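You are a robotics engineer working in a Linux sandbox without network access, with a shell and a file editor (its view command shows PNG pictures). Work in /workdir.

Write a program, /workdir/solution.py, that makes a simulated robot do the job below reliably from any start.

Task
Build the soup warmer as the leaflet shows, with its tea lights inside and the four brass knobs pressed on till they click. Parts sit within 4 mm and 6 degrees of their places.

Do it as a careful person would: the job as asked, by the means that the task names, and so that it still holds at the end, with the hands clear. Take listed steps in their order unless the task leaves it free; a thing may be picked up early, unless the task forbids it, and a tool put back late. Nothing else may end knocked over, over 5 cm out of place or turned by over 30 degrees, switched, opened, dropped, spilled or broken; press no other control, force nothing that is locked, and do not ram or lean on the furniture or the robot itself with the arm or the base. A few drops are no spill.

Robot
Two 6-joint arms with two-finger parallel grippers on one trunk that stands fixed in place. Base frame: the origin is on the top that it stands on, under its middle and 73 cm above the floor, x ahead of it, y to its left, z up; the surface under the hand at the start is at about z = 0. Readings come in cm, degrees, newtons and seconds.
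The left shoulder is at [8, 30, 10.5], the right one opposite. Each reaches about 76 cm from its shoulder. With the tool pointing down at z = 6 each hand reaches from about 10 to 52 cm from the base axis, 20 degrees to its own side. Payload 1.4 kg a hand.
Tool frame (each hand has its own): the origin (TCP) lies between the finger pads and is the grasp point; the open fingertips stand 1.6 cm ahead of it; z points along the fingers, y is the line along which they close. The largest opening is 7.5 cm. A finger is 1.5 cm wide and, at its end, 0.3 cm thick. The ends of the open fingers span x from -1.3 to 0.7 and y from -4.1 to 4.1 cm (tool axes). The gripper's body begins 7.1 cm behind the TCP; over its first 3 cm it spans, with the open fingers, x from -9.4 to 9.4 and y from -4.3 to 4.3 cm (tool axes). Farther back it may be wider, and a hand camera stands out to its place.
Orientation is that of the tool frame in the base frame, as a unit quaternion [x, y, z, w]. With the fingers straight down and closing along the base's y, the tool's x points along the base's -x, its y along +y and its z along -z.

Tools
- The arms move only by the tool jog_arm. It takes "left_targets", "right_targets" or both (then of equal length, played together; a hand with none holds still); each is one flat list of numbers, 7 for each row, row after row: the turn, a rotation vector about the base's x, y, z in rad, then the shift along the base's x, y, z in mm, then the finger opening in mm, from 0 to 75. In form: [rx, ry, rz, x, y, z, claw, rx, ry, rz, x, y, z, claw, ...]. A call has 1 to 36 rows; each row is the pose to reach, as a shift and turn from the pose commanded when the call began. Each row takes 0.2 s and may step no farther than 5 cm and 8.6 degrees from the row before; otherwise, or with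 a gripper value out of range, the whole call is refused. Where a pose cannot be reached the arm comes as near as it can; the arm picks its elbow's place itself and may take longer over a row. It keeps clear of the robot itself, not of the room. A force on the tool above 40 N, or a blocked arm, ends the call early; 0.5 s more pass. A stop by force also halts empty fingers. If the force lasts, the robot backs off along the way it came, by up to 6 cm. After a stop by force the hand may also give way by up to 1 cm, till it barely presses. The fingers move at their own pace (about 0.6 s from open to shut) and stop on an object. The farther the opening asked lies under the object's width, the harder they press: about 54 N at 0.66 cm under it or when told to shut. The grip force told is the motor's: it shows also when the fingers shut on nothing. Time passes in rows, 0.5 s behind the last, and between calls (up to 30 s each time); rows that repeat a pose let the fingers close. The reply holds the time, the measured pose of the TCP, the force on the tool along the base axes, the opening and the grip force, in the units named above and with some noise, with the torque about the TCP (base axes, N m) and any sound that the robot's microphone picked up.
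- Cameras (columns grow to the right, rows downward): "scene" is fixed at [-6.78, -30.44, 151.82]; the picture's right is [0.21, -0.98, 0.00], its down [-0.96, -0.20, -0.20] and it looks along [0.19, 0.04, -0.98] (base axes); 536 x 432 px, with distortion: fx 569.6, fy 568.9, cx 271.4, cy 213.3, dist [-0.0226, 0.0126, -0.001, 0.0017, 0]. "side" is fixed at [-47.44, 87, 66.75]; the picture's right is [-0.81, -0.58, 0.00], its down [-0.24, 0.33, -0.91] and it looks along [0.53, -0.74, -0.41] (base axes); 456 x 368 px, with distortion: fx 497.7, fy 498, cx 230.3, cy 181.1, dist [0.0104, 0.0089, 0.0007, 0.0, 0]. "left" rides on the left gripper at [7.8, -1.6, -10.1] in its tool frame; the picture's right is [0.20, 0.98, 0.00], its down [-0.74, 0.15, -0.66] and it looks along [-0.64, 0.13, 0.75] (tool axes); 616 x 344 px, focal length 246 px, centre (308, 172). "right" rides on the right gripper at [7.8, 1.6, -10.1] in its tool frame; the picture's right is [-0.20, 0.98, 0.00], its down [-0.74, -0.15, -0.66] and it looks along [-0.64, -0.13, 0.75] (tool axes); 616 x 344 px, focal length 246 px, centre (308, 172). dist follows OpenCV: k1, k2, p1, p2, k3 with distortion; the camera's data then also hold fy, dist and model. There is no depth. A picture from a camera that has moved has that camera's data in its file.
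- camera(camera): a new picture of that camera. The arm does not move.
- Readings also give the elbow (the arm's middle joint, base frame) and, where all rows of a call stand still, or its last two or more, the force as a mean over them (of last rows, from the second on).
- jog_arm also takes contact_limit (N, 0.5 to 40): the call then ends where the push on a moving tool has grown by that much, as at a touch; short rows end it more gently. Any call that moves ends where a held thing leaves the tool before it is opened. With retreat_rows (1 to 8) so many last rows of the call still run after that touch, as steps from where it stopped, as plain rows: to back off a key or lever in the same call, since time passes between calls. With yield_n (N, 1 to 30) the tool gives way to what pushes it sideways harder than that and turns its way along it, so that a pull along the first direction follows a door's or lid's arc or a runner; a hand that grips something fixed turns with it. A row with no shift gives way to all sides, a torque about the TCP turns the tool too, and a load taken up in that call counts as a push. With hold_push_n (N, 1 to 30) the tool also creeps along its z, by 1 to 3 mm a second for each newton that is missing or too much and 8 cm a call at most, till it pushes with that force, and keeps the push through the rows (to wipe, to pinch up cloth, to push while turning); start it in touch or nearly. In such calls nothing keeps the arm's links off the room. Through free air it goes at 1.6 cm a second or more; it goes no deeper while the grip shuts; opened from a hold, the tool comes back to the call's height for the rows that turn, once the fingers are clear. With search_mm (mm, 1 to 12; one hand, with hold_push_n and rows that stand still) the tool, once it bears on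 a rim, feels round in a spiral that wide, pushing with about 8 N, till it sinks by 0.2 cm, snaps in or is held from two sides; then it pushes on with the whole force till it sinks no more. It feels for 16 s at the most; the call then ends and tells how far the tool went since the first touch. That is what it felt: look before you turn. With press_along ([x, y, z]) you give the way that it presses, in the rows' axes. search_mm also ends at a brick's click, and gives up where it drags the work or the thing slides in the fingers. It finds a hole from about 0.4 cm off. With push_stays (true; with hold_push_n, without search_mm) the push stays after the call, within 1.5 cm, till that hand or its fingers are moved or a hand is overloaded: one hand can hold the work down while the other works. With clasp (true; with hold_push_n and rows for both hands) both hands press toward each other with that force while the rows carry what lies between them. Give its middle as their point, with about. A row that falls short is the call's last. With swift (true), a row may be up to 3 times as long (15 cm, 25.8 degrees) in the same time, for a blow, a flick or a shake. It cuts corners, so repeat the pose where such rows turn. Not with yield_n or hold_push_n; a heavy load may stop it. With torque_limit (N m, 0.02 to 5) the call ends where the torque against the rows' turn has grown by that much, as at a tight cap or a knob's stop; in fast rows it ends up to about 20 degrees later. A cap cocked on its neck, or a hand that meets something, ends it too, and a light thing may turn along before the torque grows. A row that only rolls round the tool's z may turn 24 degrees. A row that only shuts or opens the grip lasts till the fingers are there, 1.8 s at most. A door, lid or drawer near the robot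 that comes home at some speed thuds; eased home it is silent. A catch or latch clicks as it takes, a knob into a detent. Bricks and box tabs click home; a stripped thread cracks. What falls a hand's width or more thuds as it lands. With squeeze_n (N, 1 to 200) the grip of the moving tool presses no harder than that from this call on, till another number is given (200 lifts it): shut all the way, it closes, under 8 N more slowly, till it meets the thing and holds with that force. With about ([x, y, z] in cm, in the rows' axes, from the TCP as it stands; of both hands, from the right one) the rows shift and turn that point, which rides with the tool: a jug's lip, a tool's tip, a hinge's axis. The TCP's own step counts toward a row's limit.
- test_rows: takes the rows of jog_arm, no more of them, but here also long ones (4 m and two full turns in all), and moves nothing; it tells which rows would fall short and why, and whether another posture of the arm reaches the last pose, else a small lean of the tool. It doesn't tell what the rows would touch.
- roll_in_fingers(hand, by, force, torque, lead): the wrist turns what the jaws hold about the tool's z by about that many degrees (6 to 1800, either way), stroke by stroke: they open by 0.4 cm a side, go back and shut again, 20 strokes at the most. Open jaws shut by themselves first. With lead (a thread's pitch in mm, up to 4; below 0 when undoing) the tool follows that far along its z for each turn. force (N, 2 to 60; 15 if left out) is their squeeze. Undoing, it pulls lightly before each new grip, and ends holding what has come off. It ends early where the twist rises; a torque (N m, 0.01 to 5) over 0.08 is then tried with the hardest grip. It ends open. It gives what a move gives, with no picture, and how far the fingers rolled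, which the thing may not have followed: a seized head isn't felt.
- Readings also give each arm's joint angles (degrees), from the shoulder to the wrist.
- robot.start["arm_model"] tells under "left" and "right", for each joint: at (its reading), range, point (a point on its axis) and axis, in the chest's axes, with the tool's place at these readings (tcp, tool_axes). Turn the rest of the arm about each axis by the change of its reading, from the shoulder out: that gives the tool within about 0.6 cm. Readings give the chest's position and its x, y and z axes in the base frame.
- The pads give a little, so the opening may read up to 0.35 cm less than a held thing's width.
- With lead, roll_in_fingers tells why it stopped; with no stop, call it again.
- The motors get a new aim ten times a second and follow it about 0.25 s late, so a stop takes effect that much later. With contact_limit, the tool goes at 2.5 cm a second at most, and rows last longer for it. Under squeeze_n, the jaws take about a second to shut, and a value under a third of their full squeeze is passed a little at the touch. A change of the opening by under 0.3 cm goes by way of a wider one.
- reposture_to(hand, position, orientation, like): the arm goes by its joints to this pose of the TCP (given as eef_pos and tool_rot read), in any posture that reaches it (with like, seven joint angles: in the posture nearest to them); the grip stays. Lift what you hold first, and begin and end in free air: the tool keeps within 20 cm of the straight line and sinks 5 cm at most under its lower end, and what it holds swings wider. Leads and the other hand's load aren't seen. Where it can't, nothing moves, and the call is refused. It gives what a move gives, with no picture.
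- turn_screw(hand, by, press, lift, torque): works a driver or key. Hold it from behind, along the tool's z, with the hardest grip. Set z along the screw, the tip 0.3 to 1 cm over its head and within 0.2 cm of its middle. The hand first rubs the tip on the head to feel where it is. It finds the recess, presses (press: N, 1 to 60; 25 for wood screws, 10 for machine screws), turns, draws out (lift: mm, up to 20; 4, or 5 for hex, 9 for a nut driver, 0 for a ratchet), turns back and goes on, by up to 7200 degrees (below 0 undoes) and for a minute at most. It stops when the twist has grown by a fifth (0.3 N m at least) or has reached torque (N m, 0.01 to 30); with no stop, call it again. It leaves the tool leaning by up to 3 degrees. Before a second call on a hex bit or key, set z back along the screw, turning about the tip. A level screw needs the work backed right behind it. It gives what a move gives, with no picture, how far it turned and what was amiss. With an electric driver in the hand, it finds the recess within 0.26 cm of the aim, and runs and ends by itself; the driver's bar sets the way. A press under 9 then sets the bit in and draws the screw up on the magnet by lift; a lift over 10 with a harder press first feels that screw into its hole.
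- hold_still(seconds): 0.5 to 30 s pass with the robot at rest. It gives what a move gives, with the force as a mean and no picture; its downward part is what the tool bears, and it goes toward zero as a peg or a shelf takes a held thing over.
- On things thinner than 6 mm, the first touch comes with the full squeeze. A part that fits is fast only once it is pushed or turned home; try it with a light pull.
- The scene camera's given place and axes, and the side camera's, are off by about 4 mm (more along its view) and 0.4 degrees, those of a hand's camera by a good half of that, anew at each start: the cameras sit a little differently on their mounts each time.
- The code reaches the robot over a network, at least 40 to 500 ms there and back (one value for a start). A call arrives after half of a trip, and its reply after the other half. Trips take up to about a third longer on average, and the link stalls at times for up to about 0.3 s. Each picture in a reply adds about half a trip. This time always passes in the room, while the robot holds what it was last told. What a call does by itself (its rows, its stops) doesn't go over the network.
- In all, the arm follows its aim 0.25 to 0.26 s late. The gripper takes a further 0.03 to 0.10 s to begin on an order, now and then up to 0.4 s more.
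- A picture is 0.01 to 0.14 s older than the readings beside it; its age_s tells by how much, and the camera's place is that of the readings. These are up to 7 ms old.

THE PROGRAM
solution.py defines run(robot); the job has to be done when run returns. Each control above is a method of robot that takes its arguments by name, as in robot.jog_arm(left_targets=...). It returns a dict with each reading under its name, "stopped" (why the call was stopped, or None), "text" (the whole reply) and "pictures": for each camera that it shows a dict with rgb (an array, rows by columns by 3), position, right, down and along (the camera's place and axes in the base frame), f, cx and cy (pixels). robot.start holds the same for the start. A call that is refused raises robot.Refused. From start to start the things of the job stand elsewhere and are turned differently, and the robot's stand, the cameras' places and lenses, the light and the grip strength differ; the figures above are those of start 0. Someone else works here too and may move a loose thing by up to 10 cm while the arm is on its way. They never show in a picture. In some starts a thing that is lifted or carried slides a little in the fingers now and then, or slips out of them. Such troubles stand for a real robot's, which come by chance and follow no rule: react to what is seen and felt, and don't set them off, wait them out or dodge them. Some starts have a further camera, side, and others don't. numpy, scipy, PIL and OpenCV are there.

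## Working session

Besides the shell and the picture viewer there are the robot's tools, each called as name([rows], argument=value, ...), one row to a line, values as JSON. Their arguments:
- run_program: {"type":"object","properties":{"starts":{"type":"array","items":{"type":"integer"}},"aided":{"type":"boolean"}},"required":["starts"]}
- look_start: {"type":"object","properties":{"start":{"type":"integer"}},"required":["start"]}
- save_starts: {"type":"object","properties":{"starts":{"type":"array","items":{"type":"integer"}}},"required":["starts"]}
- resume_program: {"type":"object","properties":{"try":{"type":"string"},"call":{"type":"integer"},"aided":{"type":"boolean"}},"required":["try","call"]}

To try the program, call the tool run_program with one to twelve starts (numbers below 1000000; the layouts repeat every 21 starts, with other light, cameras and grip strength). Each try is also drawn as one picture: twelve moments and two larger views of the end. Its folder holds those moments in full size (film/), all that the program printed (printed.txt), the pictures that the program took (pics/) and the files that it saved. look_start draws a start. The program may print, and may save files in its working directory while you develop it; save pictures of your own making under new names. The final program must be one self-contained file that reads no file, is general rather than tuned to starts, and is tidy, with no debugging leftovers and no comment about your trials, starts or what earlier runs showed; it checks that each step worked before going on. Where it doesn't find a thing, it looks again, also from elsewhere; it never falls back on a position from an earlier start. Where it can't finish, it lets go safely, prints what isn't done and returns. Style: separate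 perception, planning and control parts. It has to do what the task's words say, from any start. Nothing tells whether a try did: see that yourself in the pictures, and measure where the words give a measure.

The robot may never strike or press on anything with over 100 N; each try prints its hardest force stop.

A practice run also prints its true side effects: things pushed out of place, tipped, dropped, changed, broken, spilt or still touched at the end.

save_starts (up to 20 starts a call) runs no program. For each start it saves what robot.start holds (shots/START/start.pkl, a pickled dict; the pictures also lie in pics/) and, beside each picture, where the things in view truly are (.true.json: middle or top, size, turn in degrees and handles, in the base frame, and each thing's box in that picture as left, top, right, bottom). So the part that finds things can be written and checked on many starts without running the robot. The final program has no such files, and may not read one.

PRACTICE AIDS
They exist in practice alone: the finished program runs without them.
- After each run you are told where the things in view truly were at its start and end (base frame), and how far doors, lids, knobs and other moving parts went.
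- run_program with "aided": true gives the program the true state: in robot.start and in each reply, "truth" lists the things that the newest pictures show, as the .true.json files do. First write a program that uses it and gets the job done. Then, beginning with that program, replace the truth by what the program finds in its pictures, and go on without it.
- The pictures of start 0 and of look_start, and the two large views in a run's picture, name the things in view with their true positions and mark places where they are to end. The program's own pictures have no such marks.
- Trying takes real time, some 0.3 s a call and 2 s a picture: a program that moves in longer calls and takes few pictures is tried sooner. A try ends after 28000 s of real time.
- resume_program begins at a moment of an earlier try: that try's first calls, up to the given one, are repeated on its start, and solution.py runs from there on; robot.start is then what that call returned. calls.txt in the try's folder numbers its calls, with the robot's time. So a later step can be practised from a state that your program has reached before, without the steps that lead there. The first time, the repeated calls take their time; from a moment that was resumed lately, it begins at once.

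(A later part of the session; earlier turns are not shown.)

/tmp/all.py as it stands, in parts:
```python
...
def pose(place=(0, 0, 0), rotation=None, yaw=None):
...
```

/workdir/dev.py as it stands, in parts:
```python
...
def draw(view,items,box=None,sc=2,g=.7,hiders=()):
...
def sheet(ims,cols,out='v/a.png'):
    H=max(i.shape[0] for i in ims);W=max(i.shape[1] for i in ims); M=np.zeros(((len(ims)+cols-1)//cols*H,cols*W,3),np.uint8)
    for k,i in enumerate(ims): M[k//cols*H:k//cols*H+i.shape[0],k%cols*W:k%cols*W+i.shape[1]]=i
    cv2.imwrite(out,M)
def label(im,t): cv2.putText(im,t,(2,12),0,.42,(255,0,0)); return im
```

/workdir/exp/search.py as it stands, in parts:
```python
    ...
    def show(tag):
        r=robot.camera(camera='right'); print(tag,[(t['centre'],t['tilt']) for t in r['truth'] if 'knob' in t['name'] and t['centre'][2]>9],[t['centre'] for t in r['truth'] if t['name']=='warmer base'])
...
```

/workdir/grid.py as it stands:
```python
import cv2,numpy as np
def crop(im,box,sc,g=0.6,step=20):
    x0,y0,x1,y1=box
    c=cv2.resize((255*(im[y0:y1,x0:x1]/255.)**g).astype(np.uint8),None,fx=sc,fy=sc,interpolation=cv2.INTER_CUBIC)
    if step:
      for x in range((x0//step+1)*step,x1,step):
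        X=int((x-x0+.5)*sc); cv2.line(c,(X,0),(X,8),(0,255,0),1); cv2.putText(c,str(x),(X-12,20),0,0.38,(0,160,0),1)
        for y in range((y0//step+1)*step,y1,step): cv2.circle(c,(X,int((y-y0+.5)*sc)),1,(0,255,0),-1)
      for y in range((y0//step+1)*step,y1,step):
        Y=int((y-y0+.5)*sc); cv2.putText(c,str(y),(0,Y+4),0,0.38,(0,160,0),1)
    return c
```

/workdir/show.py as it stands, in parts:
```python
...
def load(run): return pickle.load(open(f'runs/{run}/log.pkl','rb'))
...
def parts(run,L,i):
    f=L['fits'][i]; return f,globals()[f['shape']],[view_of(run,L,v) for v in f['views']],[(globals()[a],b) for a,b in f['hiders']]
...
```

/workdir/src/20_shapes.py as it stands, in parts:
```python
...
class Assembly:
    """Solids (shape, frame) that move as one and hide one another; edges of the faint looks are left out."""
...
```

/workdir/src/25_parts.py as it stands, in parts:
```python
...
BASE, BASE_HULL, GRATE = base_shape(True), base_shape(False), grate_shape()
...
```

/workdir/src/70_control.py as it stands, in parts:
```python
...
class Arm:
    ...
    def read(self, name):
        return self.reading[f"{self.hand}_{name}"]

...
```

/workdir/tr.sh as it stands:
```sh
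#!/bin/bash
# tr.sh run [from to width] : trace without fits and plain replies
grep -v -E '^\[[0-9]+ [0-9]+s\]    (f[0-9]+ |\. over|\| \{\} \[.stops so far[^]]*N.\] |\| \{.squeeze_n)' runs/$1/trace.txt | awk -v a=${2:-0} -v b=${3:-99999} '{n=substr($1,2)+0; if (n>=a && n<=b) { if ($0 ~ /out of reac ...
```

run_program(starts=[74,84,85,88,91,92,93,98,101,104], aided=true)

```text
start 74: the program ran to its end; ended at 1088 s after 810 calls; force stops 0; side effects: none; picture: runs/030_start74/film.png
truly, at the start (base frame, cm): warmer base middle [30.0, -5.0, 4.8], turned -94.0 degrees; candle cup middle [2.9, 14.1, 0.9], turned 111.0 degrees; tea light middle [42.5, 6.6, 0.9], turned 161.0 degrees; candle cup middle [19.6, 44.8, 1.4], turned 20.0 degrees; tea light middle [20.0, 35.2, 1.8], turned -103.0 degrees; candle cup middle [9.1, -5.2, 0.9], turned 114.0 degrees; tea light middle [18.1, 20.0, 1.6], turned -174.0 degrees; long flower tile middle [44.2, -35.5, 3.7], turned -90.0 degrees; long flower tile middle [38.8, -35.5, 3.7], turned -90.0 degrees; short flower tile middle [33.0, -28.7, 3.7], turned -90.0 degrees; short flower tile middle [33.0, -42.3, 3.7], turned -90.0 degrees; warmer grate middle [38.5, 29.3, 2.4], turned -90.0 degrees; brass corner knob middle [16.8, -4.4, 0.9], turned -166.0 degrees; brass corner knob middle [41.3, -14.9, 0.9], turned 170.0 degrees; brass corner knob middle [14.0, -30.9, 0.9], turned -153.0 degrees; brass corner knob middle [25.2, -49.3, 1.8], turned 83.0 degrees
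truly, at the end (base frame, cm): warmer base middle [30.0, -5.0, 4.8], turned -94.0 degrees; candle cup middle [30.5, 1.1, 2.7], turned 121.0 degrees; tea light middle [30.1, -4.8, 3.1], turned 142.0 degrees; candle cup middle [30.1, -4.9, 2.7], turned -136.0 degrees; tea light middle [30.6, 1.1, 3.1], turned 163.0 degrees; candle cup middle [29.6, -10.9, 2.7], turned 109.0 degrees; tea light middle [29.6, -11.1, 3.1], turned 40.0 degrees; long flower tile middle [24.5, -4.6, 4.6], turned 86.0 degrees; long flower tile middle [35.5, -5.3, 4.6], turned 86.0 degrees; short flower tile middle [29.4, -14.9, 4.6], turned 176.0 degrees; short flower tile middle [30.7, 5.0, 4.6], turned -4.0 degrees; warmer grate middle [29.9, -5.0, 8.1], turned -94.0 degrees; brass corner knob middle [34.8, -15.3, 9.4], turned 128.0 degrees; brass corner knob middle [25.2, 5.3, 9.4], turned -165.0 degrees; brass corner knob middle [36.2, 4.6, 9.4], turned 158.0 degrees; brass corner knob middle [23.9, -14.6, 9.4], turned 154.0 degrees
seated 15 calls 810 time 1088.0 cpu 117 |

start 84: the program ran to its end; ended at 1593 s after 978 calls; force stops 0; side effects: none; picture: runs/030_start84/film.png
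truly, at the start (base frame, cm): warmer base middle [34.6, -21.0, 4.8], turned 117.0 degrees; candle cup middle [3.2, 11.3, 0.9], turned -143.0 degrees; tea light middle [28.0, 6.2, 1.8], turned -43.0 degrees; candle cup middle [12.4, -2.8, 0.9], turned 93.0 degrees; tea light middle [17.6, -26.6, 0.9], turned -106.0 degrees; candle cup middle [13.0, 4.9, 0.9], turned 152.0 degrees; tea light middle [25.6, 24.0, 1.8], turned 24.0 degrees; long flower tile middle [44.2, -50.5, 3.7], turned -90.0 degrees; long flower tile middle [38.8, -50.5, 3.7], turned -90.0 degrees; short flower tile middle [33.0, -43.7, 3.7], turned -90.0 degrees; short flower tile middle [33.0, -57.3, 3.7], turned -90.0 degrees; warmer grate middle [39.0, 10.5, 2.4], turned -90.0 degrees; brass corner knob middle [20.6, -69.2, 1.1], turned -4.0 degrees; brass corner knob middle [10.0, -41.6, 0.9], turned -99.0 degrees; brass corner knob middle [49.8, -46.5, 0.9], turned 95.0 degrees; brass corner knob middle [29.5, -62.7, 1.8], turned 15.0 degrees
truly, at the end (base frame, cm): warmer base middle [34.7, -21.0, 4.8], turned 117.0 degrees; candle cup middle [34.7, -21.1, 2.7], turned 108.0 degrees; tea light middle [37.4, -26.3, 3.1], turned -105.0 degrees; candle cup middle [37.3, -26.3, 2.7], turned 30.0 degrees; tea light middle [34.9, -21.1, 3.1], turned -79.0 degrees; candle cup middle [31.9, -15.8, 2.7], turned 132.0 degrees; tea light middle [31.9, -15.9, 3.1], turned -56.0 degrees; long flower tile middle [39.7, -18.6, 4.6], turned -63.0 degrees; long flower tile middle [29.8, -23.5, 4.6], turned -63.0 degrees; short flower tile middle [39.1, -30.0, 4.6], turned 27.0 degrees; short flower tile middle [30.2, -12.1, 4.6], turned 27.0 degrees; warmer grate middle [34.7, -21.0, 8.1], turned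 -63.0 degrees; brass corner knob middle [35.1, -9.6, 9.4], turned -34.0 degrees; brass corner knob middle [44.1, -27.5, 9.4], turned -133.0 degrees; brass corner knob middle [25.2, -14.6, 9.4], turned 151.0 degrees; brass corner knob middle [34.2, -32.4, 9.4], turned 72.0 degrees
seated 15 calls 978 time 1593.2 cpu 131 |

start 85: the program ran to its end; ended at 1060 s after 894 calls; force stops 0; side effects: none; picture: runs/030_start85/film.png
truly, at the start (base frame, cm): warmer base middle [38.4, 20.1, 4.8], turned -90.0 degrees; candle cup middle [5.6, 59.8, 0.9], turned 49.0 degrees; tea light middle [12.4, 46.4, 0.9], turned 116.0 degrees; candle cup middle [14.5, 24.9, 0.9], turned -168.0 degrees; tea light middle [16.9, 67.9, 0.9], turned -2.0 degrees; candle cup middle [20.7, 49.3, 1.8], turned 124.0 degrees; tea light middle [18.7, 17.2, 0.9], turned 103.0 degrees; long flower tile middle [44.2, -10.5, 3.7], turned -90.0 degrees; long flower tile middle [38.8, -10.5, 3.7], turned -90.0 degrees; short flower tile middle [33.0, -3.7, 3.7], turned -90.0 degrees; short flower tile middle [33.0, -17.3, 3.7], turned -90.0 degrees; warmer grate middle [39.0, 50.5, 2.4], turned -90.0 degrees; brass corner knob middle [44.1, 6.5, 0.9], turned -151.0 degrees; brass corner knob middle [57.9, -10.9, 0.9], turned -133.0 degrees; brass corner knob middle [7.9, -0.2, 0.9], turned 60.0 degrees; brass corner knob middle [32.2, -25.5, 1.3], turned 128.0 degrees
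truly, at the end (base frame, cm): warmer base middle [38.4, 20.1, 4.8], turned -90.0 degrees; candle cup middle [38.3, 14.0, 2.7], turned -71.0 degrees; tea light middle [38.3, 26.2, 3.1], turned -5.0 degrees; candle cup middle [38.5, 20.2, 2.7], turned -168.0 degrees; tea light middle [38.4, 13.9, 3.1], turned -106.0 degrees; candle cup middle [38.4, 26.1, 2.7], turned 101.0 degrees; tea light middle [38.5, 20.3, 3.1], turned 118.0 degrees; long flower tile middle [32.9, 20.1, 4.6], turned -90.0 degrees; long flower tile middle [43.9, 20.1, 4.6], turned -90.0 degrees; short flower tile middle [38.4, 10.1, 4.6], turned 0.0 degrees; short flower tile middle [38.4, 30.1, 4.6], turned -1.0 degrees; warmer grate middle [38.5, 20.2, 8.1], turned -90.0 degrees; brass corner knob middle [43.9, 30.1, 9.4], turned -9.0 degrees; brass corner knob middle [43.9, 10.1, 9.4], turned -103.0 degrees; brass corner knob middle [32.9, 10.1, 9.4], turned 120.0 degrees; brass corner knob middle [32.9, 30.1, 9.4], turned -30.0 degrees
seated 15 calls 894 time 1059.6 cpu 127 | 651 a knob cannot be seated as it is held

start 88: the program ran to its end; ended at 1082 s after 825 calls; force stops 0; side effects: none; picture: runs/030_start88/film.png
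truly, at the start (base frame, cm): warmer base middle [33.0, -10.0, 4.8], turned -90.0 degrees; candle cup middle [12.5, 18.0, 0.9], turned -144.0 degrees; tea light middle [22.6, 20.2, 1.8], turned 139.0 degrees; candle cup middle [20.6, 1.5, 0.9], turned -36.0 degrees; tea light middle [35.0, 36.1, 1.3], turned -57.0 degrees; candle cup middle [25.1, 29.4, 1.8], turned 42.0 degrees; tea light middle [30.8, 5.0, 1.3], turned 90.0 degrees; long flower tile middle [44.2, -40.5, 3.7], turned -90.0 degrees; long flower tile middle [38.8, -40.5, 3.7], turned -90.0 degrees; short flower tile middle [33.0, -33.7, 3.7], turned -90.0 degrees; short flower tile middle [33.0, -47.3, 3.7], turned -90.0 degrees; warmer grate middle [39.0, 20.5, 2.4], turned -90.0 degrees; brass corner knob middle [14.4, -11.6, 0.9], turned -64.0 degrees; brass corner knob middle [15.1, -53.4, 0.9], turned -102.0 degrees; brass corner knob middle [32.3, -55.5, 1.3], turned 118.0 degrees; brass corner knob middle [42.0, -25.5, 1.3], turned -54.0 degrees
truly, at the end (base frame, cm): warmer base middle [33.0, -10.0, 4.8], turned -90.0 degrees; candle cup middle [32.9, -16.0, 2.7], turned 125.0 degrees; tea light middle [33.1, -3.9, 3.1], turned 108.0 degrees; candle cup middle [33.0, -9.9, 2.7], turned -97.0 degrees; tea light middle [33.1, -10.0, 3.1], turned 160.0 degrees; candle cup middle [33.0, -3.9, 2.7], turned -17.0 degrees; tea light middle [32.9, -16.1, 3.1], turned 48.0 degrees; long flower tile middle [38.5, -10.0, 4.6], turned 90.0 degrees; long flower tile middle [27.5, -10.0, 4.6], turned 90.0 degrees; short flower tile middle [33.0, -20.0, 4.6], turned 0.0 degrees; short flower tile middle [33.0, 0.0, 4.6], turned 0.0 degrees; warmer grate middle [32.9, -10.1, 8.1], turned -90.0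 degrees; brass corner knob middle [27.5, -20.0, 9.4], turned -109.0 degrees; brass corner knob middle [38.5, 0.0, 9.4], turned -46.0 degrees; brass corner knob middle [27.5, 0.0, 9.4], turned -105.0 degrees; brass corner knob middle [38.5, -20.0, 9.4], turned 139.0 degrees
seated 15 calls 825 time 1082.4 cpu 123 |

start 91: the program ran to its end; ended at 1274 s after 894 calls; force stops 0; side effects: none; picture: runs/030_start91/film.png
truly, at the start (base frame, cm): warmer base middle [28.6, -13.9, 4.8], turned -82.0 degrees; candle cup middle [31.4, 35.8, 0.9], turned -33.0 degrees; tea light middle [15.0, -11.3, 0.9], turned -33.0 degrees; candle cup middle [5.1, -9.6, 0.9], turned -91.0 degrees; tea light middle [22.9, 30.5, 1.4], turned -19.0 degrees; candle cup middle [16.2, 5.0, 1.8], turned -120.0 degrees; tea light middle [4.4, 14.2, 0.9], turned 91.0 degrees; long flower tile middle [39.2, -45.5, 3.7], turned -90.0 degrees; long flower tile middle [33.8, -45.5, 3.7], turned -90.0 degrees; short flower tile middle [28.0, -38.7, 3.7], turned -90.0 degrees; short flower tile middle [28.0, -52.3, 3.7], turned -90.0 degrees; warmer grate middle [34.0, 15.5, 2.4], turned -90.0 degrees; brass corner knob middle [26.9, -66.9, 0.9], turned 173.0 degrees; brass corner knob middle [13.0, -22.5, 0.9], turned -56.0 degrees; brass corner knob middle [34.2, -26.5, 1.1], turned -175.0 degrees; brass corner knob middle [13.2, -60.6, 0.9], turned 179.0 degrees
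truly, at the end (base frame, cm): warmer base middle [28.6, -13.9, 4.8], turned -82.0 degrees; candle cup middle [29.4, -19.9, 2.7], turned -131.0 degrees; tea light middle [28.5, -14.1, 3.1], turned -40.0 degrees; candle cup middle [27.6, -8.0, 2.7], turned -52.0 degrees; tea light middle [27.6, -7.9, 3.1], turned -150.0 degrees; candle cup middle [28.6, -14.0, 2.7], turned -158.0 degrees; tea light middle [29.3, -20.0, 3.1], turned 174.0 degrees; long flower tile middle [34.1, -13.1, 4.6], turned 98.0 degrees; long flower tile middle [23.2, -14.7, 4.6], turned 98.0 degrees; short flower tile middle [30.1, -23.8, 4.6], turned 8.0 degrees; short flower tile middle [27.3, -4.0, 4.6], turned 8.0 degrees; warmer grate middle [28.7, -13.9, 8.1], turned -82.0 degrees; brass corner knob middle [21.7, -4.8, 9.4], turned -74.0 degrees; brass corner knob middle [32.6, -3.2, 9.4], turned -155.0 degrees; brass corner knob middle [24.6, -24.6, 9.4], turned -158.0 degrees; brass corner knob middle [35.5, -23.0, 9.4], turned -68.0 degrees
seated 15 calls 894 time 1274.1 cpu 128 | 822 the right arm stopped in row 8 (right hand): the held thing

start 92: the program ran to its end; ended at 1225 s after 898 calls; force stops 0; side effects: none; picture: runs/030_start92/film.png
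truly, at the start (base frame, cm): warmer base middle [34.3, -5.4, 4.8], turned -89.0 degrees; candle cup middle [19.7, 4.9, 0.9], turned -25.0 degrees; tea light middle [-0.3, 11.3, 0.9], turned 89.0 degrees; candle cup middle [19.6, 46.3, 0.9], turned 26.0 degrees; tea light middle [7.4, 10.3, 0.9], turned -64.0 degrees; candle cup middle [22.5, -11.2, 0.9], turned 74.0 degrees; tea light middle [39.1, 9.5, 0.9], turned -1.0 degrees; long flower tile middle [39.2, -35.5, 3.7], turned -90.0 degrees; long flower tile middle [33.8, -35.5, 3.7], turned -90.0 degrees; short flower tile middle [28.0, -28.7, 3.7], turned -90.0 degrees; short flower tile middle [28.0, -42.3, 3.7], turned -90.0 degrees; warmer grate middle [34.0, 25.5, 2.4], turned -90.0 degrees; brass corner knob middle [43.1, -34.4, 1.3], turned 131.0 degrees; brass corner knob middle [14.2, -24.6, 1.8], turned -140.0 degrees; brass corner knob middle [20.0, -52.9, 0.9], turned -24.0 degrees; brass corner knob middle [8.8, -43.3, 1.1], turned -93.0 degrees
truly, at the end (base frame, cm): warmer base middle [34.3, -5.4, 4.8], turned -89.0 degrees; candle cup middle [34.3, -5.5, 2.7], turned -56.0 degrees; tea light middle [34.3, -11.5, 3.1], turned 119.0 degrees; candle cup middle [34.2, 0.6, 2.7], turned -59.0 degrees; tea light middle [34.2, 0.7, 3.1], turned -44.0 degrees; candle cup middle [34.4, -11.4, 2.7], turned 74.0 degrees; tea light middle [34.2, -5.6, 3.1], turned 31.0 degrees; long flower tile middle [28.8, -5.6, 4.6], turned 91.0 degrees; long flower tile middle [39.9, -5.3, 4.6], turned 91.0 degrees; short flower tile middle [34.5, -15.4, 4.6], turned -179.0 degrees; short flower tile middle [34.1, 4.6, 4.6], turned 1.0 degrees; warmer grate middle [34.3, -5.5, 8.1], turned -89.0 degrees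; brass corner knob middle [40.0, -15.3, 9.4], turned 171.0 degrees; brass corner knob middle [29.0, -15.5, 9.4], turned 12.0 degrees; brass corner knob middle [28.6, 4.5, 9.4], turned 72.0 degrees; brass corner knob middle [39.5, 4.7, 9.4], turned -65.0 degrees
seated 15 calls 898 time 1224.9 cpu 142 |

start 93: the program ran to its end; ended at 1371 s after 824 calls; force stops 0; side effects: none; picture: runs/030_start93/film.png
truly, at the start (base frame, cm): warmer base middle [33.5, -0.3, 4.8], turned -88.0 degrees; candle cup middle [28.2, 39.5, 1.8], turned -90.0 degrees; tea light middle [21.5, 5.0, 0.9], turned 14.0 degrees; candle cup middle [28.2, 30.5, 1.8], turned -90.0 degrees; tea light middle [17.6, 34.0, 1.4], turned 179.0 degrees; candle cup middle [18.6, -2.6, 0.9], turned -65.0 degrees; tea light middle [17.2, 17.3, 1.3], turned 171.0 degrees; long flower tile middle [44.2, -30.5, 3.7], turned -90.0 degrees; long flower tile middle [38.8, -30.5, 3.7], turned -90.0 degrees; short flower tile middle [33.0, -23.7, 3.7], turned -90.0 degrees; short flower tile middle [33.0, -37.3, 3.7], turned -90.0 degrees; warmer grate middle [39.0, 30.5, 2.4], turned -90.0 degrees; brass corner knob middle [23.6, -13.0, 0.9], turned -70.0 degrees; brass corner knob middle [51.8, -24.6, 0.9], turned 147.0 degrees; brass corner knob middle [12.4, 5.5, 0.9], turned 105.0 degrees; brass corner knob middle [14.1, -24.9, 0.9], turned -70.0 degrees
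truly, at the end (base frame, cm): warmer base middle [33.5, -0.3, 4.8], turned -88.0 degrees; candle cup middle [33.6, -0.3, 2.7], turned -179.0 degrees; tea light middle [33.2, 5.9, 3.1], turned 46.0 degrees; candle cup middle [33.3, 5.8, 2.7], turned -132.0 degrees; tea light middle [33.4, -6.3, 3.1], turned 1.0 degrees; candle cup middle [33.5, -6.3, 2.7], turned -93.0 degrees; tea light middle [33.6, -0.1, 3.1], turned 140.0 degrees; long flower tile middle [28.0, -0.4, 4.6], turned -88.0 degrees; long flower tile middle [39.0, -0.1, 4.6], turned -88.0 degrees; short flower tile middle [33.8, -10.4, 4.6], turned -178.0 degrees; short flower tile middle [33.1, 9.7, 4.6], turned 2.0 degrees; warmer grate middle [33.5, -0.2, 8.1], turned -88.0 degrees; brass corner knob middle [38.6, 9.8, 9.4], turned 57.0 degrees; brass corner knob middle [28.3, -10.5, 9.4], turned -106.0 degrees; brass corner knob middle [27.6, 9.5, 9.4], turned 135.0 degrees; brass corner knob middle [39.3, -10.2, 9.4], turned 82.0 degrees
seated 15 calls 824 time 1370.7 cpu 128 |

start 98: the program ran to its end; ended at 1112 s after 964 calls; force stops 0; side effects: none; picture: runs/030_start98/film.png
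truly, at the start (base frame, cm): warmer base middle [36.1, 22.7, 4.8], turned -92.0 degrees; candle cup middle [27.3, 64.8, 1.7], turned -84.0 degrees; tea light middle [21.5, 63.0, 1.8], turned -90.0 degrees; candle cup middle [28.2, 50.5, 1.8], turned -90.0 degrees; tea light middle [7.1, 48.7, 0.9], turned -43.0 degrees; candle cup middle [24.0, 41.2, 1.8], turned -7.0 degrees; tea light middle [17.0, 24.0, 0.9], turned -82.0 degrees; long flower tile middle [42.9, -9.4, 3.7], turned -92.0 degrees; long flower tile middle [37.5, -9.2, 3.7], turned -92.0 degrees; short flower tile middle [31.9, -2.3, 3.7], turned -92.0 degrees; short flower tile middle [31.5, -15.9, 3.7], turned -92.0 degrees; warmer grate middle [39.0, 50.5, 2.4], turned -90.0 degrees; brass corner knob middle [35.4, 4.2, 1.8], turned 75.0 degrees; brass corner knob middle [22.3, 12.8, 0.9], turned -130.0 degrees; brass corner knob middle [29.6, -24.9, 1.1], turned 1.0 degrees; brass corner knob middle [22.2, -31.1, 0.9], turned -123.0 degrees
truly, at the end (base frame, cm): warmer base middle [36.1, 22.7, 4.8], turned -92.0 degrees; candle cup middle [36.0, 22.7, 2.7], turned 178.0 degrees; tea light middle [36.0, 16.6, 3.1], turned 178.0 degrees; candle cup middle [36.3, 28.7, 2.7], turned -107.0 degrees; tea light middle [35.8, 22.8, 3.1], turned -164.0 degrees; candle cup middle [36.0, 16.8, 2.7], turned -70.0 degrees; tea light middle [36.4, 28.8, 3.1], turned -69.0 degrees; long flower tile middle [41.6, 22.5, 4.6], turned -92.0 degrees; long flower tile middle [30.6, 22.9, 4.6], turned -92.0 degrees; short flower tile middle [35.7, 12.7, 4.6], turned -2.0 degrees; short flower tile middle [36.4, 32.7, 4.6], turned -1.0 degrees; warmer grate middle [36.0, 22.7, 8.1], turned -92.0 degrees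; brass corner knob middle [30.3, 12.9, 9.4], turned 74.0 degrees; brass corner knob middle [30.9, 32.9, 9.4], turned -41.0 degrees; brass corner knob middle [41.3, 12.6, 9.4], turned -129.0 degrees; brass corner knob middle [41.9, 32.6, 9.4], turned 27.0 degrees
seated 15 calls 964 time 1112.3 cpu 124 | 918 a knob does not go into its seat

start 101: the program ran to its end; ended at 1333 s after 1083 calls; force stops 0; side effects: none; picture: runs/030_start101/film.png
truly, at the start (base frame, cm): warmer base middle [36.4, -8.7, 4.8], turned -101.0 degrees; candle cup middle [25.8, 41.8, 0.9], turned -50.0 degrees; tea light middle [14.1, 22.2, 0.9], turned 72.0 degrees; candle cup middle [22.1, 10.1, 1.8], turned -169.0 degrees; tea light middle [37.5, 41.1, 0.9], turned -89.0 degrees; candle cup middle [12.1, -2.6, 0.9], turned 18.0 degrees; tea light middle [13.4, 7.4, 0.9], turned -51.0 degrees; long flower tile middle [44.2, -40.5, 3.7], turned -90.0 degrees; long flower tile middle [38.8, -40.5, 3.7], turned -90.0 degrees; short flower tile middle [33.0, -33.7, 3.7], turned -90.0 degrees; short flower tile middle [33.0, -47.3, 3.7], turned -90.0 degrees; warmer grate middle [39.0, 20.5, 2.4], turned -90.0 degrees; brass corner knob middle [59.9, -40.2, 0.9], turned -87.0 degrees; brass corner knob middle [29.2, -38.0, 1.8], turned 110.0 degrees; brass corner knob middle [13.6, -43.0, 0.9], turned -10.0 degrees; brass corner knob middle [38.5, -22.6, 0.9], turned 120.0 degrees
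truly, at the end (base frame, cm): warmer base middle [36.4, -8.7, 4.8], turned -101.0 degrees; candle cup middle [37.6, -2.7, 2.7], turned -137.0 degrees; tea light middle [36.3, -8.6, 3.1], turned 41.0 degrees; candle cup middle [36.3, -8.7, 2.7], turned 145.0 degrees; tea light middle [37.7, -2.6, 3.1], turned -141.0 degrees; candle cup middle [35.2, -14.6, 2.7], turned -22.0 degrees; tea light middle [35.1, -14.7, 3.1], turned -78.0 degrees; long flower tile middle [31.0, -7.5, 4.6], turned 79.0 degrees; long flower tile middle [41.8, -9.7, 4.6], turned 79.0 degrees; short flower tile middle [34.4, -18.5, 4.6], turned -11.0 degrees; short flower tile middle [38.3, 1.2, 4.6], turned -11.0 degrees; warmer grate middle [36.4, -8.7, 8.1], turned -101.0 degrees; brass corner knob middle [32.9, 2.2, 9.4], turned -24.0 degrees; brass corner knob middle [29.0, -17.4, 9.4], turned 159.0 degrees; brass corner knob middle [39.8, -19.5, 9.4], turned 115.0 degrees; brass corner knob middle [43.7, 0.1, 9.4], turned -83.0 degrees
seated 15 calls 1083 time 1332.5 cpu 131 | 851 the base is not where it was | 921 the base is not where it was | 1002 the base is not where it was

start 104: the program ran to its end; ended at 883 s after 702 calls; force stops 0; side effects: none; picture: runs/030_start104/film.png
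truly, at the start (base frame, cm): warmer base middle [29.2, -21.2, 4.8], turned 157.0 degrees; candle cup middle [21.3, 29.5, 0.9], turned 162.0 degrees; tea light middle [6.3, 13.5, 0.9], turned -87.0 degrees; candle cup middle [11.5, 1.2, 0.9], turned -141.0 degrees; tea light middle [43.9, -5.8, 0.9], turned -50.0 degrees; candle cup middle [26.0, 0.2, 1.8], turned 5.0 degrees; tea light middle [22.7, 10.8, 1.8], turned 5.0 degrees; long flower tile middle [44.2, -50.5, 3.7], turned -90.0 degrees; long flower tile middle [38.8, -50.5, 3.7], turned -90.0 degrees; short flower tile middle [33.0, -43.7, 3.7], turned -90.0 degrees; short flower tile middle [33.0, -57.3, 3.7], turned -90.0 degrees; warmer grate middle [39.0, 10.5, 2.4], turned -90.0 degrees; brass corner knob middle [4.4, -47.0, 0.9], turned -97.0 degrees; brass corner knob middle [15.7, -32.6, 1.1], turned -148.0 degrees; brass corner knob middle [25.6, -37.3, 1.8], turned -112.0 degrees; brass corner knob middle [12.7, -70.0, 0.9], turned -18.0 degrees
truly, at the end (base frame, cm): warmer base middle [29.2, -21.2, 4.8], turned 157.0 degrees; candle cup middle [23.7, -19.0, 2.7], turned 4.0 degrees; tea light middle [23.6, -18.9, 3.1], turned -169.0 degrees; candle cup middle [29.2, -21.2, 2.7], turned 165.0 degrees; tea light middle [34.7, -23.5, 3.1], turned -104.0 degrees; candle cup middle [34.7, -23.6, 2.7], turned -33.0 degrees; tea light middle [29.3, -21.1, 3.1], turned -34.0 degrees; long flower tile middle [27.0, -26.2, 4.6], turned -23.0 degrees; long flower tile middle [31.4, -16.1, 4.6], turned -23.0 degrees; short flower tile middle [19.9, -17.3, 4.6], turned 66.0 degrees; short flower tile middle [38.4, -25.2, 4.6], turned 66.0 degrees; warmer grate middle [29.1, -21.2, 8.1], turned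 -23.0 degrees; brass corner knob middle [40.6, -20.1, 9.4], turned 59.0 degrees; brass corner knob middle [17.8, -22.3, 9.4], turned -180.0 degrees; brass corner knob middle [22.2, -12.2, 9.4], turned -47.0 degrees; brass corner knob middle [36.2, -30.2, 9.4], turned 48.0 degrees
seated 15 calls 702 time 883.2 cpu 93 |
```

```bash
cd /workdir; ls runs/030_start101 | head; ./tr.sh 030_start101 835 875 170
```

```text
calls.txt
film
film.png
log.pkl
pics
printed.txt
solution.py
trace.txt
[846] . wriggle 0.89
[848] . in [0.4 -0.2 13.5 0.6 -1.2 0.1] 0.45 1.35 [0. 0.]
[851] TROUBLE the base is not where it was
[851] -> truth [44.1, 0.1, 12.1] y-86.0 T0 NOT
[851] recover
[852] set_down
[860] examine knob[18. -6. 1.]T0r right
[866] -> truth [18.1, -6.3, 0.9] y-60.0 T0 knob[18. -6.1 0.8]T0r+0.02
[866] find_base_anew
[870] pick right knob[18. -6.1 0.8]T0r c1.9 ->2 [44. 0.4 9.4]T0 pitch25
```

```bash
cd /workdir && awk -F'[][ ]' '$2>=836 && $2<=852 || $2>=905 && $2<=922 || $2>=990 && $2<=1003' runs/030_start101/trace.txt | cut -c1-170; grep -n "pick\|seat " runs/030_start101/trace.txt | tail -14 | cut -c1-140
```

```text
[837 1044s]    f700 KNOB sup 0.97 n43 d0.9 at [43.79  0.38 12.65] T0 moved [ 0.1  0.  -0.1  0.   0.  -0. ]
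[837 1044s]    f701 KNOB sup 0.97 n44 d1.1 at [43.79  0.38 12.65] T0 moved [ 0.2  0.  -0.1  0.   0.  -0. ]
[837 1044s]    f702 BASE sup 0.49 n139 d0.9 at [36.59 -8.46 -0.32] T0 moved [ 3.1  0.2 -3.2  0.   0.1 -0. ]
[837 1044s]    f703 BASE sup 0.48 n139 d0.9 at [36.59 -8.46 -0.32] T0 moved [ 3.1  0.3 -3.2  0.1  0.  -0. ]
[837 1044s]    f704 BASE sup 0.33 n148 d1.3 at [36.55 -8.51  0.11] T1 moved [ 2.6 -0.3  1.1  1.4  0.4  0.9]
[837 1044s]    f705 PIN sup 0.60 n38 d0.6 at [44.07  0.43  8.38] T0 moved [ 1.2  1.6  0.  -0.  -0.   0. ]
[842 1049s]    f706 KNOB sup 0.83 n44 d0.9 at [44.09  0.38 10.64] T0 moved [ 0.1 -0.1 -0.1  0.  -0.  -0. ]
[842 1049s]    f707 KNOB sup 0.82 n44 d1.3 at [44.06  0.37 10.66] T0 moved [-0.1 -0.2  0.1 -0.1  0.1 -0. ]
[842 1049s]    f708 BASE sup 0.54 n168 d0.6 at [36.53 -8.34 -0.38] T0 moved [ 2.5  1.4 -3.8  0.2 -0.2 -0.2]
[842 1049s]    f709 BASE sup 0.53 n169 d0.6 at [36.53 -8.34 -0.37] T0 moved [ 2.4  1.4 -3.7  0.2 -0.1 -0.2]
[842 1049s]    f710 BASE sup 0.56 n171 d0.6 at [36.58 -8.3  -0.44] T1 moved [ 3.   1.8 -4.4  0.7 -0.3  0. ]
[842 1049s]    f711 PIN sup 0.53 n22 d1.9 at [43.87  0.44  8.41] T1 moved [-0.1  1.2  0.  -0.  -0.  -0. ]
[842 1049s]    . over [ 0.4 -1.5  1.3  0.   0.6  0. ]
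[846 1053s]    . wriggle 0.89
[848 1058s]    f712 KNOB sup 0.84 n44 d0.9 at [44.03  0.36 10.3 ] T2 moved [ 0.2  0.1 -0.1  0.   0.  -0. ]
[848 1058s]    f713 KNOB sup 0.84 n44 d1.3 at [44.04  0.37 10.29] T2 moved [ 0.3  0.2 -0.2  0.  -0.  -0. ]
[848 1058s]    f714 BASE sup 0.24 n195 d0.8 at [36.6  -8.34  0.08] T0 moved [ 0.2 -0.4  0.8  0.  -0.   0. ]
[848 1058s]    f715 BASE sup 0.50 n189 d0.6 at [36.58 -8.46 -0.38] T0 moved [-0.  -1.5 -3.8  0.   0.   0.1]
[848 1058s]    f716 BASE sup 0.58 n186 d0.6 at [36.65 -8.36 -0.54] T1 moved [ 0.7 -0.5 -5.4  0.6 -0.4 -0.1]
[848 1058s]    f717 PIN sup 0.61 n18 d1.9 at [43.92  0.37  8.3 ] T1 moved [-0.1  0.8  0.  -0.  -0.  -0. ]
[848 1058s]    . in [ 0.4 -0.2 13.5  0.6 -1.2  0.1] 0.45 1.35 [0. 0.]
[851 1060s]    f718 KNOB sup 0.99 n44 d0.8 at [44.25  0.24 11.99] T0 moved [ 0.2  0.1 -0.1  0.1 -0.  -0. ]
[851 1060s]    f719 KNOB sup 1.00 n44 d1.0 at [44.26  0.25 11.98] T0 moved [ 0.3  0.1 -0.2  0.1 -0.1 -0. ]
[851 1060s]    f720 BASE sup 0.30 n160 d1.2 at [36.63 -8.4   0.18] T0 moved [-0.2 -0.4  1.8  0.   0.  -0.1]
[851 1060s]    f721 BASE sup 0.31 n142 d1.1 at [36.17 -8.43  0.4 ] T0 moved [-4.8 -0.7  4.   0.1 -0.1 -0.7]
[851 1060s]    f722 BASE sup 0.32 n159 d1.2 at [36.03 -8.66  0.85] T1 moved [-6.2 -3.   8.5  0.6  1.   0.3]
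[851 1060s]   TROUBLE the base is not where it was
[851 1060s]    -> truth [44.1, 0.1, 12.1] y-86.0 T0 NOT
[851 1060s] recover
[852 1062s] set_down
[905 1125s]    f750 KNOB sup 0.99 n45 d0.8 at [44.19  0.24 11.85] T1 moved [-0.   0.1 -0.1  0.   0.1 -0. ]
[905 1125s]    f751 KNOB sup 0.99 n45 d1.1 at [44.2   0.24 11.84] T1 moved [ 0.1  0.1 -0.1  0.   0.1 -0. ]
[905 1125s]    f752 BASE sup 0.43 n125 d0.9 at [36.6  -8.49 -0.19] T0 moved [ 0.1 -0.3 -1.9 -0.   0.1  0.1]
[905 1125s]    f753 BASE sup 0.57 n119 d1.1 at [36.47 -8.5  -0.18] T0 moved [-1.2 -0.4 -1.8 -0.  -0.1 -0.1]
[905 1125s]    f754 BASE sup 0.63 n124 d1.0 at [36.74 -8.36 -0.46] T1 moved [ 1.5  1.  -4.6  1.1 -0.   0.5]
[905 1125s]    f755 PIN sup 0.77 n39 d0.5 at [44.12  0.4   8.41] T1 moved [0.7 1.6 0.  0.  0.  0. ]
[910 1129s]    f756 KNOB sup 0.87 n45 d0.9 at [43.83  0.06 10.48] T1 moved [-0.2 -0.1  0.1  0.  -0.  -0. ]
[910 1129s]    f757 KNOB sup 0.88 n44 d1.2 at [43.81  0.05 10.49] T1 moved [-0.5 -0.2  0.3 -0.   0.1  0. ]
[910 1129s]    f758 BASE sup 0.29 n198 d0.7 at [36.77 -8.35  0.08] T0 moved [ 0.3  0.1  0.8 -0.   0.1 -0.3]
[910 1129s]    f759 BASE sup 0.47 n197 d0.7 at [36.7  -8.56 -0.28] T0 moved [-0.4 -2.  -2.8 -0.   0.1  0.1]
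[910 1129s]    f760 BASE sup 0.55 n193 d0.6 at [36.67 -8.46 -0.4 ] T1 moved [-0.7 -1.  -4.   0.8 -0.  -0.2]
[910 1129s]    f761 PIN sup 0.67 n17 d1.9 at [43.99  0.28  8.43] T1 moved [-0.2  1.2  0.  -0.   0.  -0. ]
[910 1129s]    . over [-1.9  1.8 -0.5  0.4 -0.2  0.1]
[919 1137s]    . wriggle 0.43
[921 1142s]    f762 KNOB sup 0.89 n44 d0.9 at [43.74  0.21  9.4 ] T1 moved [-0.3 -0.1  0.2  0.1 -0.  -0. ]
[921 1142s]    f763 KNOB sup 0.89 n44 d1.2 at [43.72  0.2   9.41] T1 moved [-0.5 -0.2  0.3  0.2 -0.1  0. ]
[921 1142s]    f764 BASE sup 0.13 n206 d0.7 at [36.56 -8.47  0.07] T0 moved [-1.1 -0.1  0.7  0.   0.1 -0.2]
[921 1142s]    f765 BASE sup 0.39 n198 d0.5 at [36.48 -8.67 -0.08] T0 moved [-1.9 -2.2 -0.8 -0.  -0.   0.4]
[921 1142s]    f766 BASE sup 0.39 n203 d0.6 at [36.44 -8.88  0.17] T2 moved [-2.3 -4.2  1.7 -0.5  2.2  2.1]
[921 1142s]   TROUBLE the base is not where it was
[921 1142s]    -> truth [43.7, 0.1, 9.5] y-85.0 T2 NOT
[921 1142s] recover
[922 1143s] set_down
[990 1222s]    f811 KNOB sup 0.90 n45 d0.9 at [43.89  0.16 10.33] T1 moved [ 0.2  0.  -0.   0.   0.   0. ]
[990 1222s]    f812 KNOB sup 0.91 n45 d1.2 at [43.9   0.16 10.33] T1 moved [ 0.3  0.1 -0.1  0.   0.   0. ]
[990 1222s]    f813 BASE sup 0.27 n197 d0.7 at [36.85 -8.53 -0.15] T0 moved [ 2.3 -0.7 -1.5 -0.2  0.   0.2]
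[990 1222s]    f814 BASE sup 0.48 n188 d0.5 at [36.4  -8.6  -0.13] T0 moved [-2.2 -1.4 -1.3 -0.1  0.   0.5]
[990 1222s]    f815 BASE sup 0.51 n193 d0.6 at [36.59 -8.4  -0.41] T1 moved [-0.3  0.6 -4.1  1.1  0.5  1. ]
[990 1222s]    f816 PIN sup 0.71 n17 d1.9 at [43.89  0.37  8.39] T1 moved [-0.3  1.2  0.   0.   0.   0. ]
[990 1222s]    . in [-1.5 -0.4 12.9 -0.9 -1.2 -0.8] 0.45 1.29 [-0.38  0.08]
[993 1225s]    f817 KNOB sup 0.97 n45 d0.9 at [43.75  0.13 12.3 ] T0 moved [-0.1 -0.   0.1  0.1 -0.1  0. ]
[993 1225s]    f818 KNOB sup 0.97 n45 d1.1 at [43.74  0.12 12.31] T0 moved [-0.3 -0.1  0.2  0.1 -0.1  0. ]
[993 1225s]    f819 BASE sup 0.30 n137 d0.9 at [36.64 -8.57 -0.03] T0 moved [ 0.2 -1.1 -0.3 -0.1  0.   0.3]
[993 1225s]    f820 BASE sup 0.38 n137 d0.8 at [36.68 -8.59 -0.08] T0 moved [ 0.6 -1.3 -0.8 -0.2  0.1  0.3]
[993 1225s]    f821 BASE sup 0.51 n133 d1.3 at [36.54 -8.43 -0.3 ] T0 moved [-0.8  0.3 -3.   0.1  0.1  0.8]
[993 1225s]    f822 PIN sup 0.76 n39 d0.5 at [43.9   0.47  8.4 ] T0 moved [ 0.6  1.3  0.   0.   0.  -0. ]
[997 1228s]    f823 KNOB sup 0.86 n44 d0.9 at [43.53  0.39 10.75] T0 moved [-0.3 -0.1  0.1 -0.   0.2 -0. ]
[997 1228s]    f824 KNOB sup 0.86 n44 d1.2 at [43.5   0.37 10.77] T0 moved [-0.6 -0.2  0.2 -0.1  0.3 -0. ]
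[997 1228s]    f825 BASE sup 0.41 n195 d0.6 at [36.78 -8.59 -0.02] T0 moved [ 1.5 -1.3 -0.2 -0.2 -0.   0.2]
[997 1228s]    f826 BASE sup 0.47 n184 d0.6 at [36.39 -8.5  -0.03] T0 moved [-2.3 -0.4 -0.3 -0.  -0.1  0.5]
[997 1228s]    f827 BASE sup 0.59 n187 d0.6 at [36.63 -8.29 -0.37] T1 moved [ 0.1  1.7 -3.7  0.7 -0.1  0.6]
[997 1228s]    f828 PIN sup 0.70 n20 d1.9 at [43.93  0.47  8.45] T1 moved [-0.1  1.1  0.  -0.  -0.   0. ]
[997 1228s]    . over [-0.9  4.2  2.   0.1  0.6  0.2]
[1000 1232s]    . wriggle 0.72
[1002 1236s]    f829 KNOB sup 0.90 n44 d0.9 at [43.69  0.25  9.4 ] T1 moved [-0.3 -0.2  0.1 -0.   0.1 -0. ]
[1002 1236s]    f830 KNOB sup 0.90 n43 d1.1 at [43.66  0.23  9.42] T1 moved [-0.6 -0.3  0.3 -0.1  0.3 -0. ]
[1002 1236s]    f831 BASE sup 0.10 n210 d1.0 at [36.46 -8.27  0.11] T0 moved [-1.7  0.2  1.1  0.   0.  -0.3]
[1002 1236s]    f832 BASE sup 0.18 n203 d0.6 at [36.14 -8.32  0.29] T0 moved [-4.9 -0.3  2.9  0.1  0.  -1. ]
[1002 1236s]    f833 BASE sup 0.26 n212 d0.6 at [36.52 -8.66  0.15] T3 moved [-1.1 -3.6  1.5  0.8  2.7  0.7]
[1002 1236s]   TROUBLE the base is not where it was
[1002 1236s]    -> truth [43.7, 0.1, 9.5] y-85.0 T1 NOT
[1002 1236s] recover
[1003 1238s] set_down
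779:[671 809s] pick right knob[ 13.2 -42.8   0.8]T0r c1.3 ->0 [ 39.8 -19.3   9.4]T0 pitch10
785:[684 823s] seat 0
826:[710 854s] pick right knob[ 59.7 -40.2   0.8]T0r c2.3 ->3 [32.8  2.4  9.4]T0 pitch25
832:[725 870s] seat 3
866:[750 906s] pick right knob[ 38.3 -22.4   0.8]T180r c9.3 ->None [18.  -6.   1.3]T100 pitch45
884:[786 967s] pick left knob[18.3 -6.3  1.1]T90rl c4.8 ->None [18.  -6.   1.1]T10 pitch45
902:[823 1027s] pick right knob[17.8 -6.   0.8]T0lr c1.8 ->2 [43.6  0.3  9.4]T0 pitch20
908:[833 1040s] seat 2
948:[870 1084s] pick right knob[18.  -6.1  0.8]T0r c1.9 ->2 [44.   0.4  9.4]T0 pitch25
954:[883 1102s] seat 2
1007:[940 1166s] pick right knob[18.  -6.1  0.8]T0r c1.9 ->2 [44.   0.3  9.4]T0 pitch25
1013:[953 1185s] seat 2
1094:[1022 1262s] pick right knob[18.  -6.1  0.8]T0r c1.9 ->2 [43.9  0.5  9.4]T0 pitch25
1100:[1034 1279s] seat 2
```

```bash
cd /workdir && cat show.py; ls runs/030_start101/pics | head -5; timeout 60 python3 show.py 030_start101 710 716 722 766 r=170 s=1.6 c=2
```

```text
# show.py run fitnumbers... [r=radius] [c=cols] [s=scale]
exec(open('/workdir/dev.py').read())
def load(run): return pickle.load(open(f'runs/{run}/log.pkl','rb'))
def view_of(run,L,v):
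    (n,c),frame,cov=v; off=L.get('offset',0); fs=sorted(glob.glob(f'runs/{run}/pics/*_{c}.png'),key=lambda f:int(f.split('/')[-1].split('_')[0]))
    fs=[f for f in fs if int(f.split('/')[-1].split('_')[0])>0]; ks=[i+1 for i,x in enumerate(L['calls']) if x[0]=='camera' and x[1]['camera']==c]
    p=dict(L['calls'][n-1][2]['picture']); p['rgb']=cv2.imread(fs[len(fs)-len(ks)+ks.index(n)])[:,:,::-1].copy(); V=View(p); V.frame=frame; V.covered=cv2.imdecode(cov,0); return V
def parts(run,L,i):
    f=L['fits'][i]; return f,globals()[f['shape']],[view_of(run,L,v) for v in f['views']],[(globals()[a],b) for a,b in f['hiders']]
if __name__=='__main__' and sys.argv[0].endswith('show.py'):
    o=dict(a.split('=') for a in sys.argv[1:] if '=' in a); ims=[]; r=int(o.get('r',60)); sc=float(o.get('s',2.5))
    for a in [a for a in sys.argv[1:] if '=' not in a]:
        if 'start' in a: run=a; L=load(run); continue
        f,S,V,H=parts(run,L,int(a)); F=f['F'][0]
        for v in V: ims.append(label(draw(v,[(S,F)] if 'raw' not in o else [],around(v,F[:3,3],r) if r else None,sc,float(o.get('g',.8)),H),f"{a} {f['shape']} {f['F'][1]:.2f}"))
    sheet(ims,int(o.get('c',4)))
000_left.json
000_left.png
000_right.json
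000_right.png
000_scene.json
```

View /workdir/v/a.png

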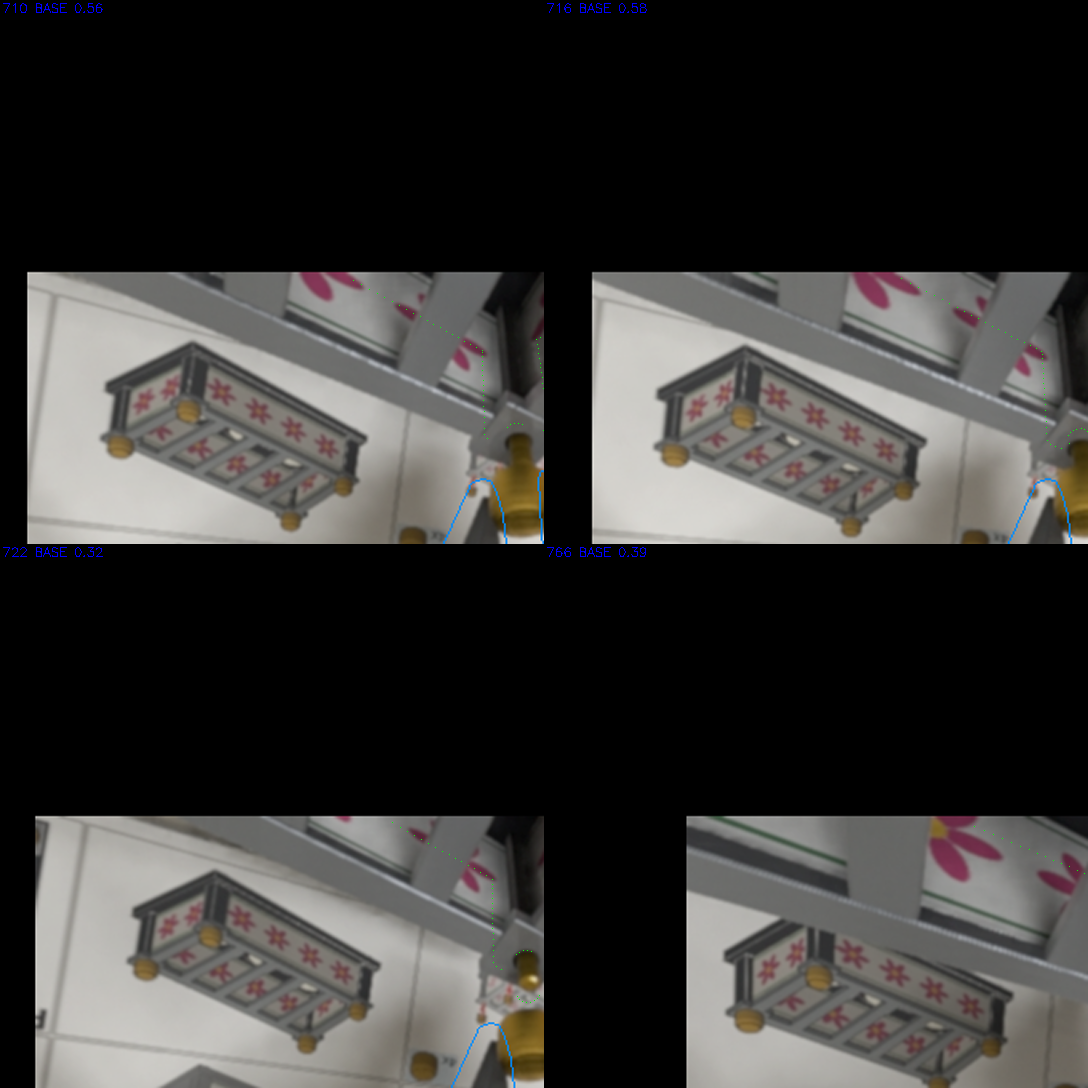

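```bash
cd /workdir && cat dev.py | head -60; cat t_asm.py | head -40
```

```text
import os,glob,pickle,time,sys,json
for f in sorted(glob.glob('/workdir/src/*.py')): exec(compile(open(f).read(),f,'exec'))
from grid import crop
np.set_printoptions(precision=2,suppress=True,linewidth=170)
def draw(view,items,box=None,sc=2,g=.7,hiders=()):
    h,w=view.covered.shape; box=box or (0,0,w,h); pad=200
    im=view.colours[:,:,::-1].clip(0,255).astype(np.uint8).copy()
    cs,_=cv2.findContours(view.covered,cv2.RETR_LIST,cv2.CHAIN_APPROX_NONE); cv2.drawContours(im,cs,-1,(255,120,0),1)
    im=cv2.copyMakeBorder(im,pad,pad,pad,pad,0); b=[int(x)+pad for x in box]
    c=crop(im,b,sc,g,0)
    for shape,frame in items:
        P=carry(frame,shape.outline(carry(inverse(frame),view.eye),1/view.focal[0])[0])
        if len(P):
          for u,v in view.project(P[view.sees(P,hiders)]): cv2.circle(c,(int((u-int(box[0])+.5)*sc),int((v-int(box[1])+.5)*sc)),1 if sc>2.5 else 0,(0,255,0),-1)
    return c
def around(view,p,r):
    u=np.clip(view.project(np.array(p)[None])[0],0,view.covered.shape[::-1]).astype(int); return (u[0]-r,u[1]-r,u[0]+r,u[1]+r)
def sheet(ims,cols,out='v/a.png'):
    H=max(i.shape[0] for i in ims);W=max(i.shape[1] for i in ims); M=np.zeros(((len(ims)+cols-1)//cols*H,cols*W,3),np.uint8)
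    for k,i in enumerate(ims): M[k//cols*H:k//cols*H+i.shape[0],k%cols*W:k%cols*W+i.shape[1]]=i
    cv2.imwrite(out,M)
def label(im,t): cv2.putText(im,t,(2,12),0,.42,(255,0,0)); return im
exec(open('t_pin2.py').read())
for kind,name in (('GRATE','warmer grate'),('SHORT_TILE','short flower tile'),('KNOB','brass corner knob')):
  E=[];W=[]
  for run in sys.argv[1:]:
    L,out=rows(run,kind,name); C=inverse(true_base(L))
    for r in out[::1 if kind=='GRATE' else 3]:
        f,S,V,H=parts(run,L,r[2]); g=f['guess']; K=H[-1][1]
        b=[t for t in L['calls'][f['n']-1][2]['truth'] if t['name']=='warmer base'][0]; flip=abs(wrap(yaw_of(g)-b['yaw']*DEG))>1.5; Z=pose(yaw=math.pi*flip); true=carry(Z@C@Z,r[4])
        mem=[h for h in H[:-1] if h[0] not in (CUP,LIGHT) and apart(h[1],g)<12]; A=Assembly([(BASE,pose())]+[(s,inverse(g)@F) for s,F in mem],('white','stripe')); hid=[h for h in H if not any(h is m for m in mem)]
        F=fit(A,g,V,np.array([1,1,.7,1,1,2])*.3,8,hid); E.append(np.r_[(r[3]-true)*10,((inverse(F.frame)@K)[:3,3]-true)*10,f['F'][1],F.support])
        if len(E)%3==0:
            d=circle(7)[len(E)%7]; M=pose(d*3); W.append([fit(A,M@g,V,np.array([1,1,.7,1,1,2])*s,re,hid).support for s,re in((.3,8),(1,20))]); F=fit(A,pose(d*.7)@g,V,np.array([1,1,.7,1,1,2])*.3,8,hid); W[-1]+=[F.support,apart(F.frame,f['F'][0])]
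  E=np.array(E); print(kind,len(E),np.sqrt((E[:,:6]**2).mean(0)),'sup',np.percentile(E[:,6:],[0,50],axis=0).T.ravel(),'wrong',np.percentile(np.array(W)[:,:2],[50,100],axis=0).T.ravel(),[(round(w[2],2),round(w[3],1)) for w in W])
```

```bash
cd /workdir && cat > t_a1.py <<'EOF'
exec(open('/workdir/show.py').read().split("if __name__")[0])
def asm(L,n):
    s=[s for s in L['states'] if s[0]<=n][-1][2]
    return Assembly([(BASE,pose())]+[(globals()[k].shape,f) for k,i,f in s['seated'] if k not in('CUPS','LIGHTS')],('white','stripe'))
if sys.argv[0].endswith('t_a1.py'):
    run=sys.argv[1]; L=load(run); ims=[]
    for a in sys.argv[2:]:
        f,S,V,H=parts(run,L,int(a)); ims.append(label(draw(V[0],[(asm(L,f['n']),f['F'][0])],(0,0,616,200),2.0,.8,H),a))
    sheet(ims,1)
EOF
timeout 60 python3 t_a1.py 030_start101 716 722 766
```

```text
(no output)
```

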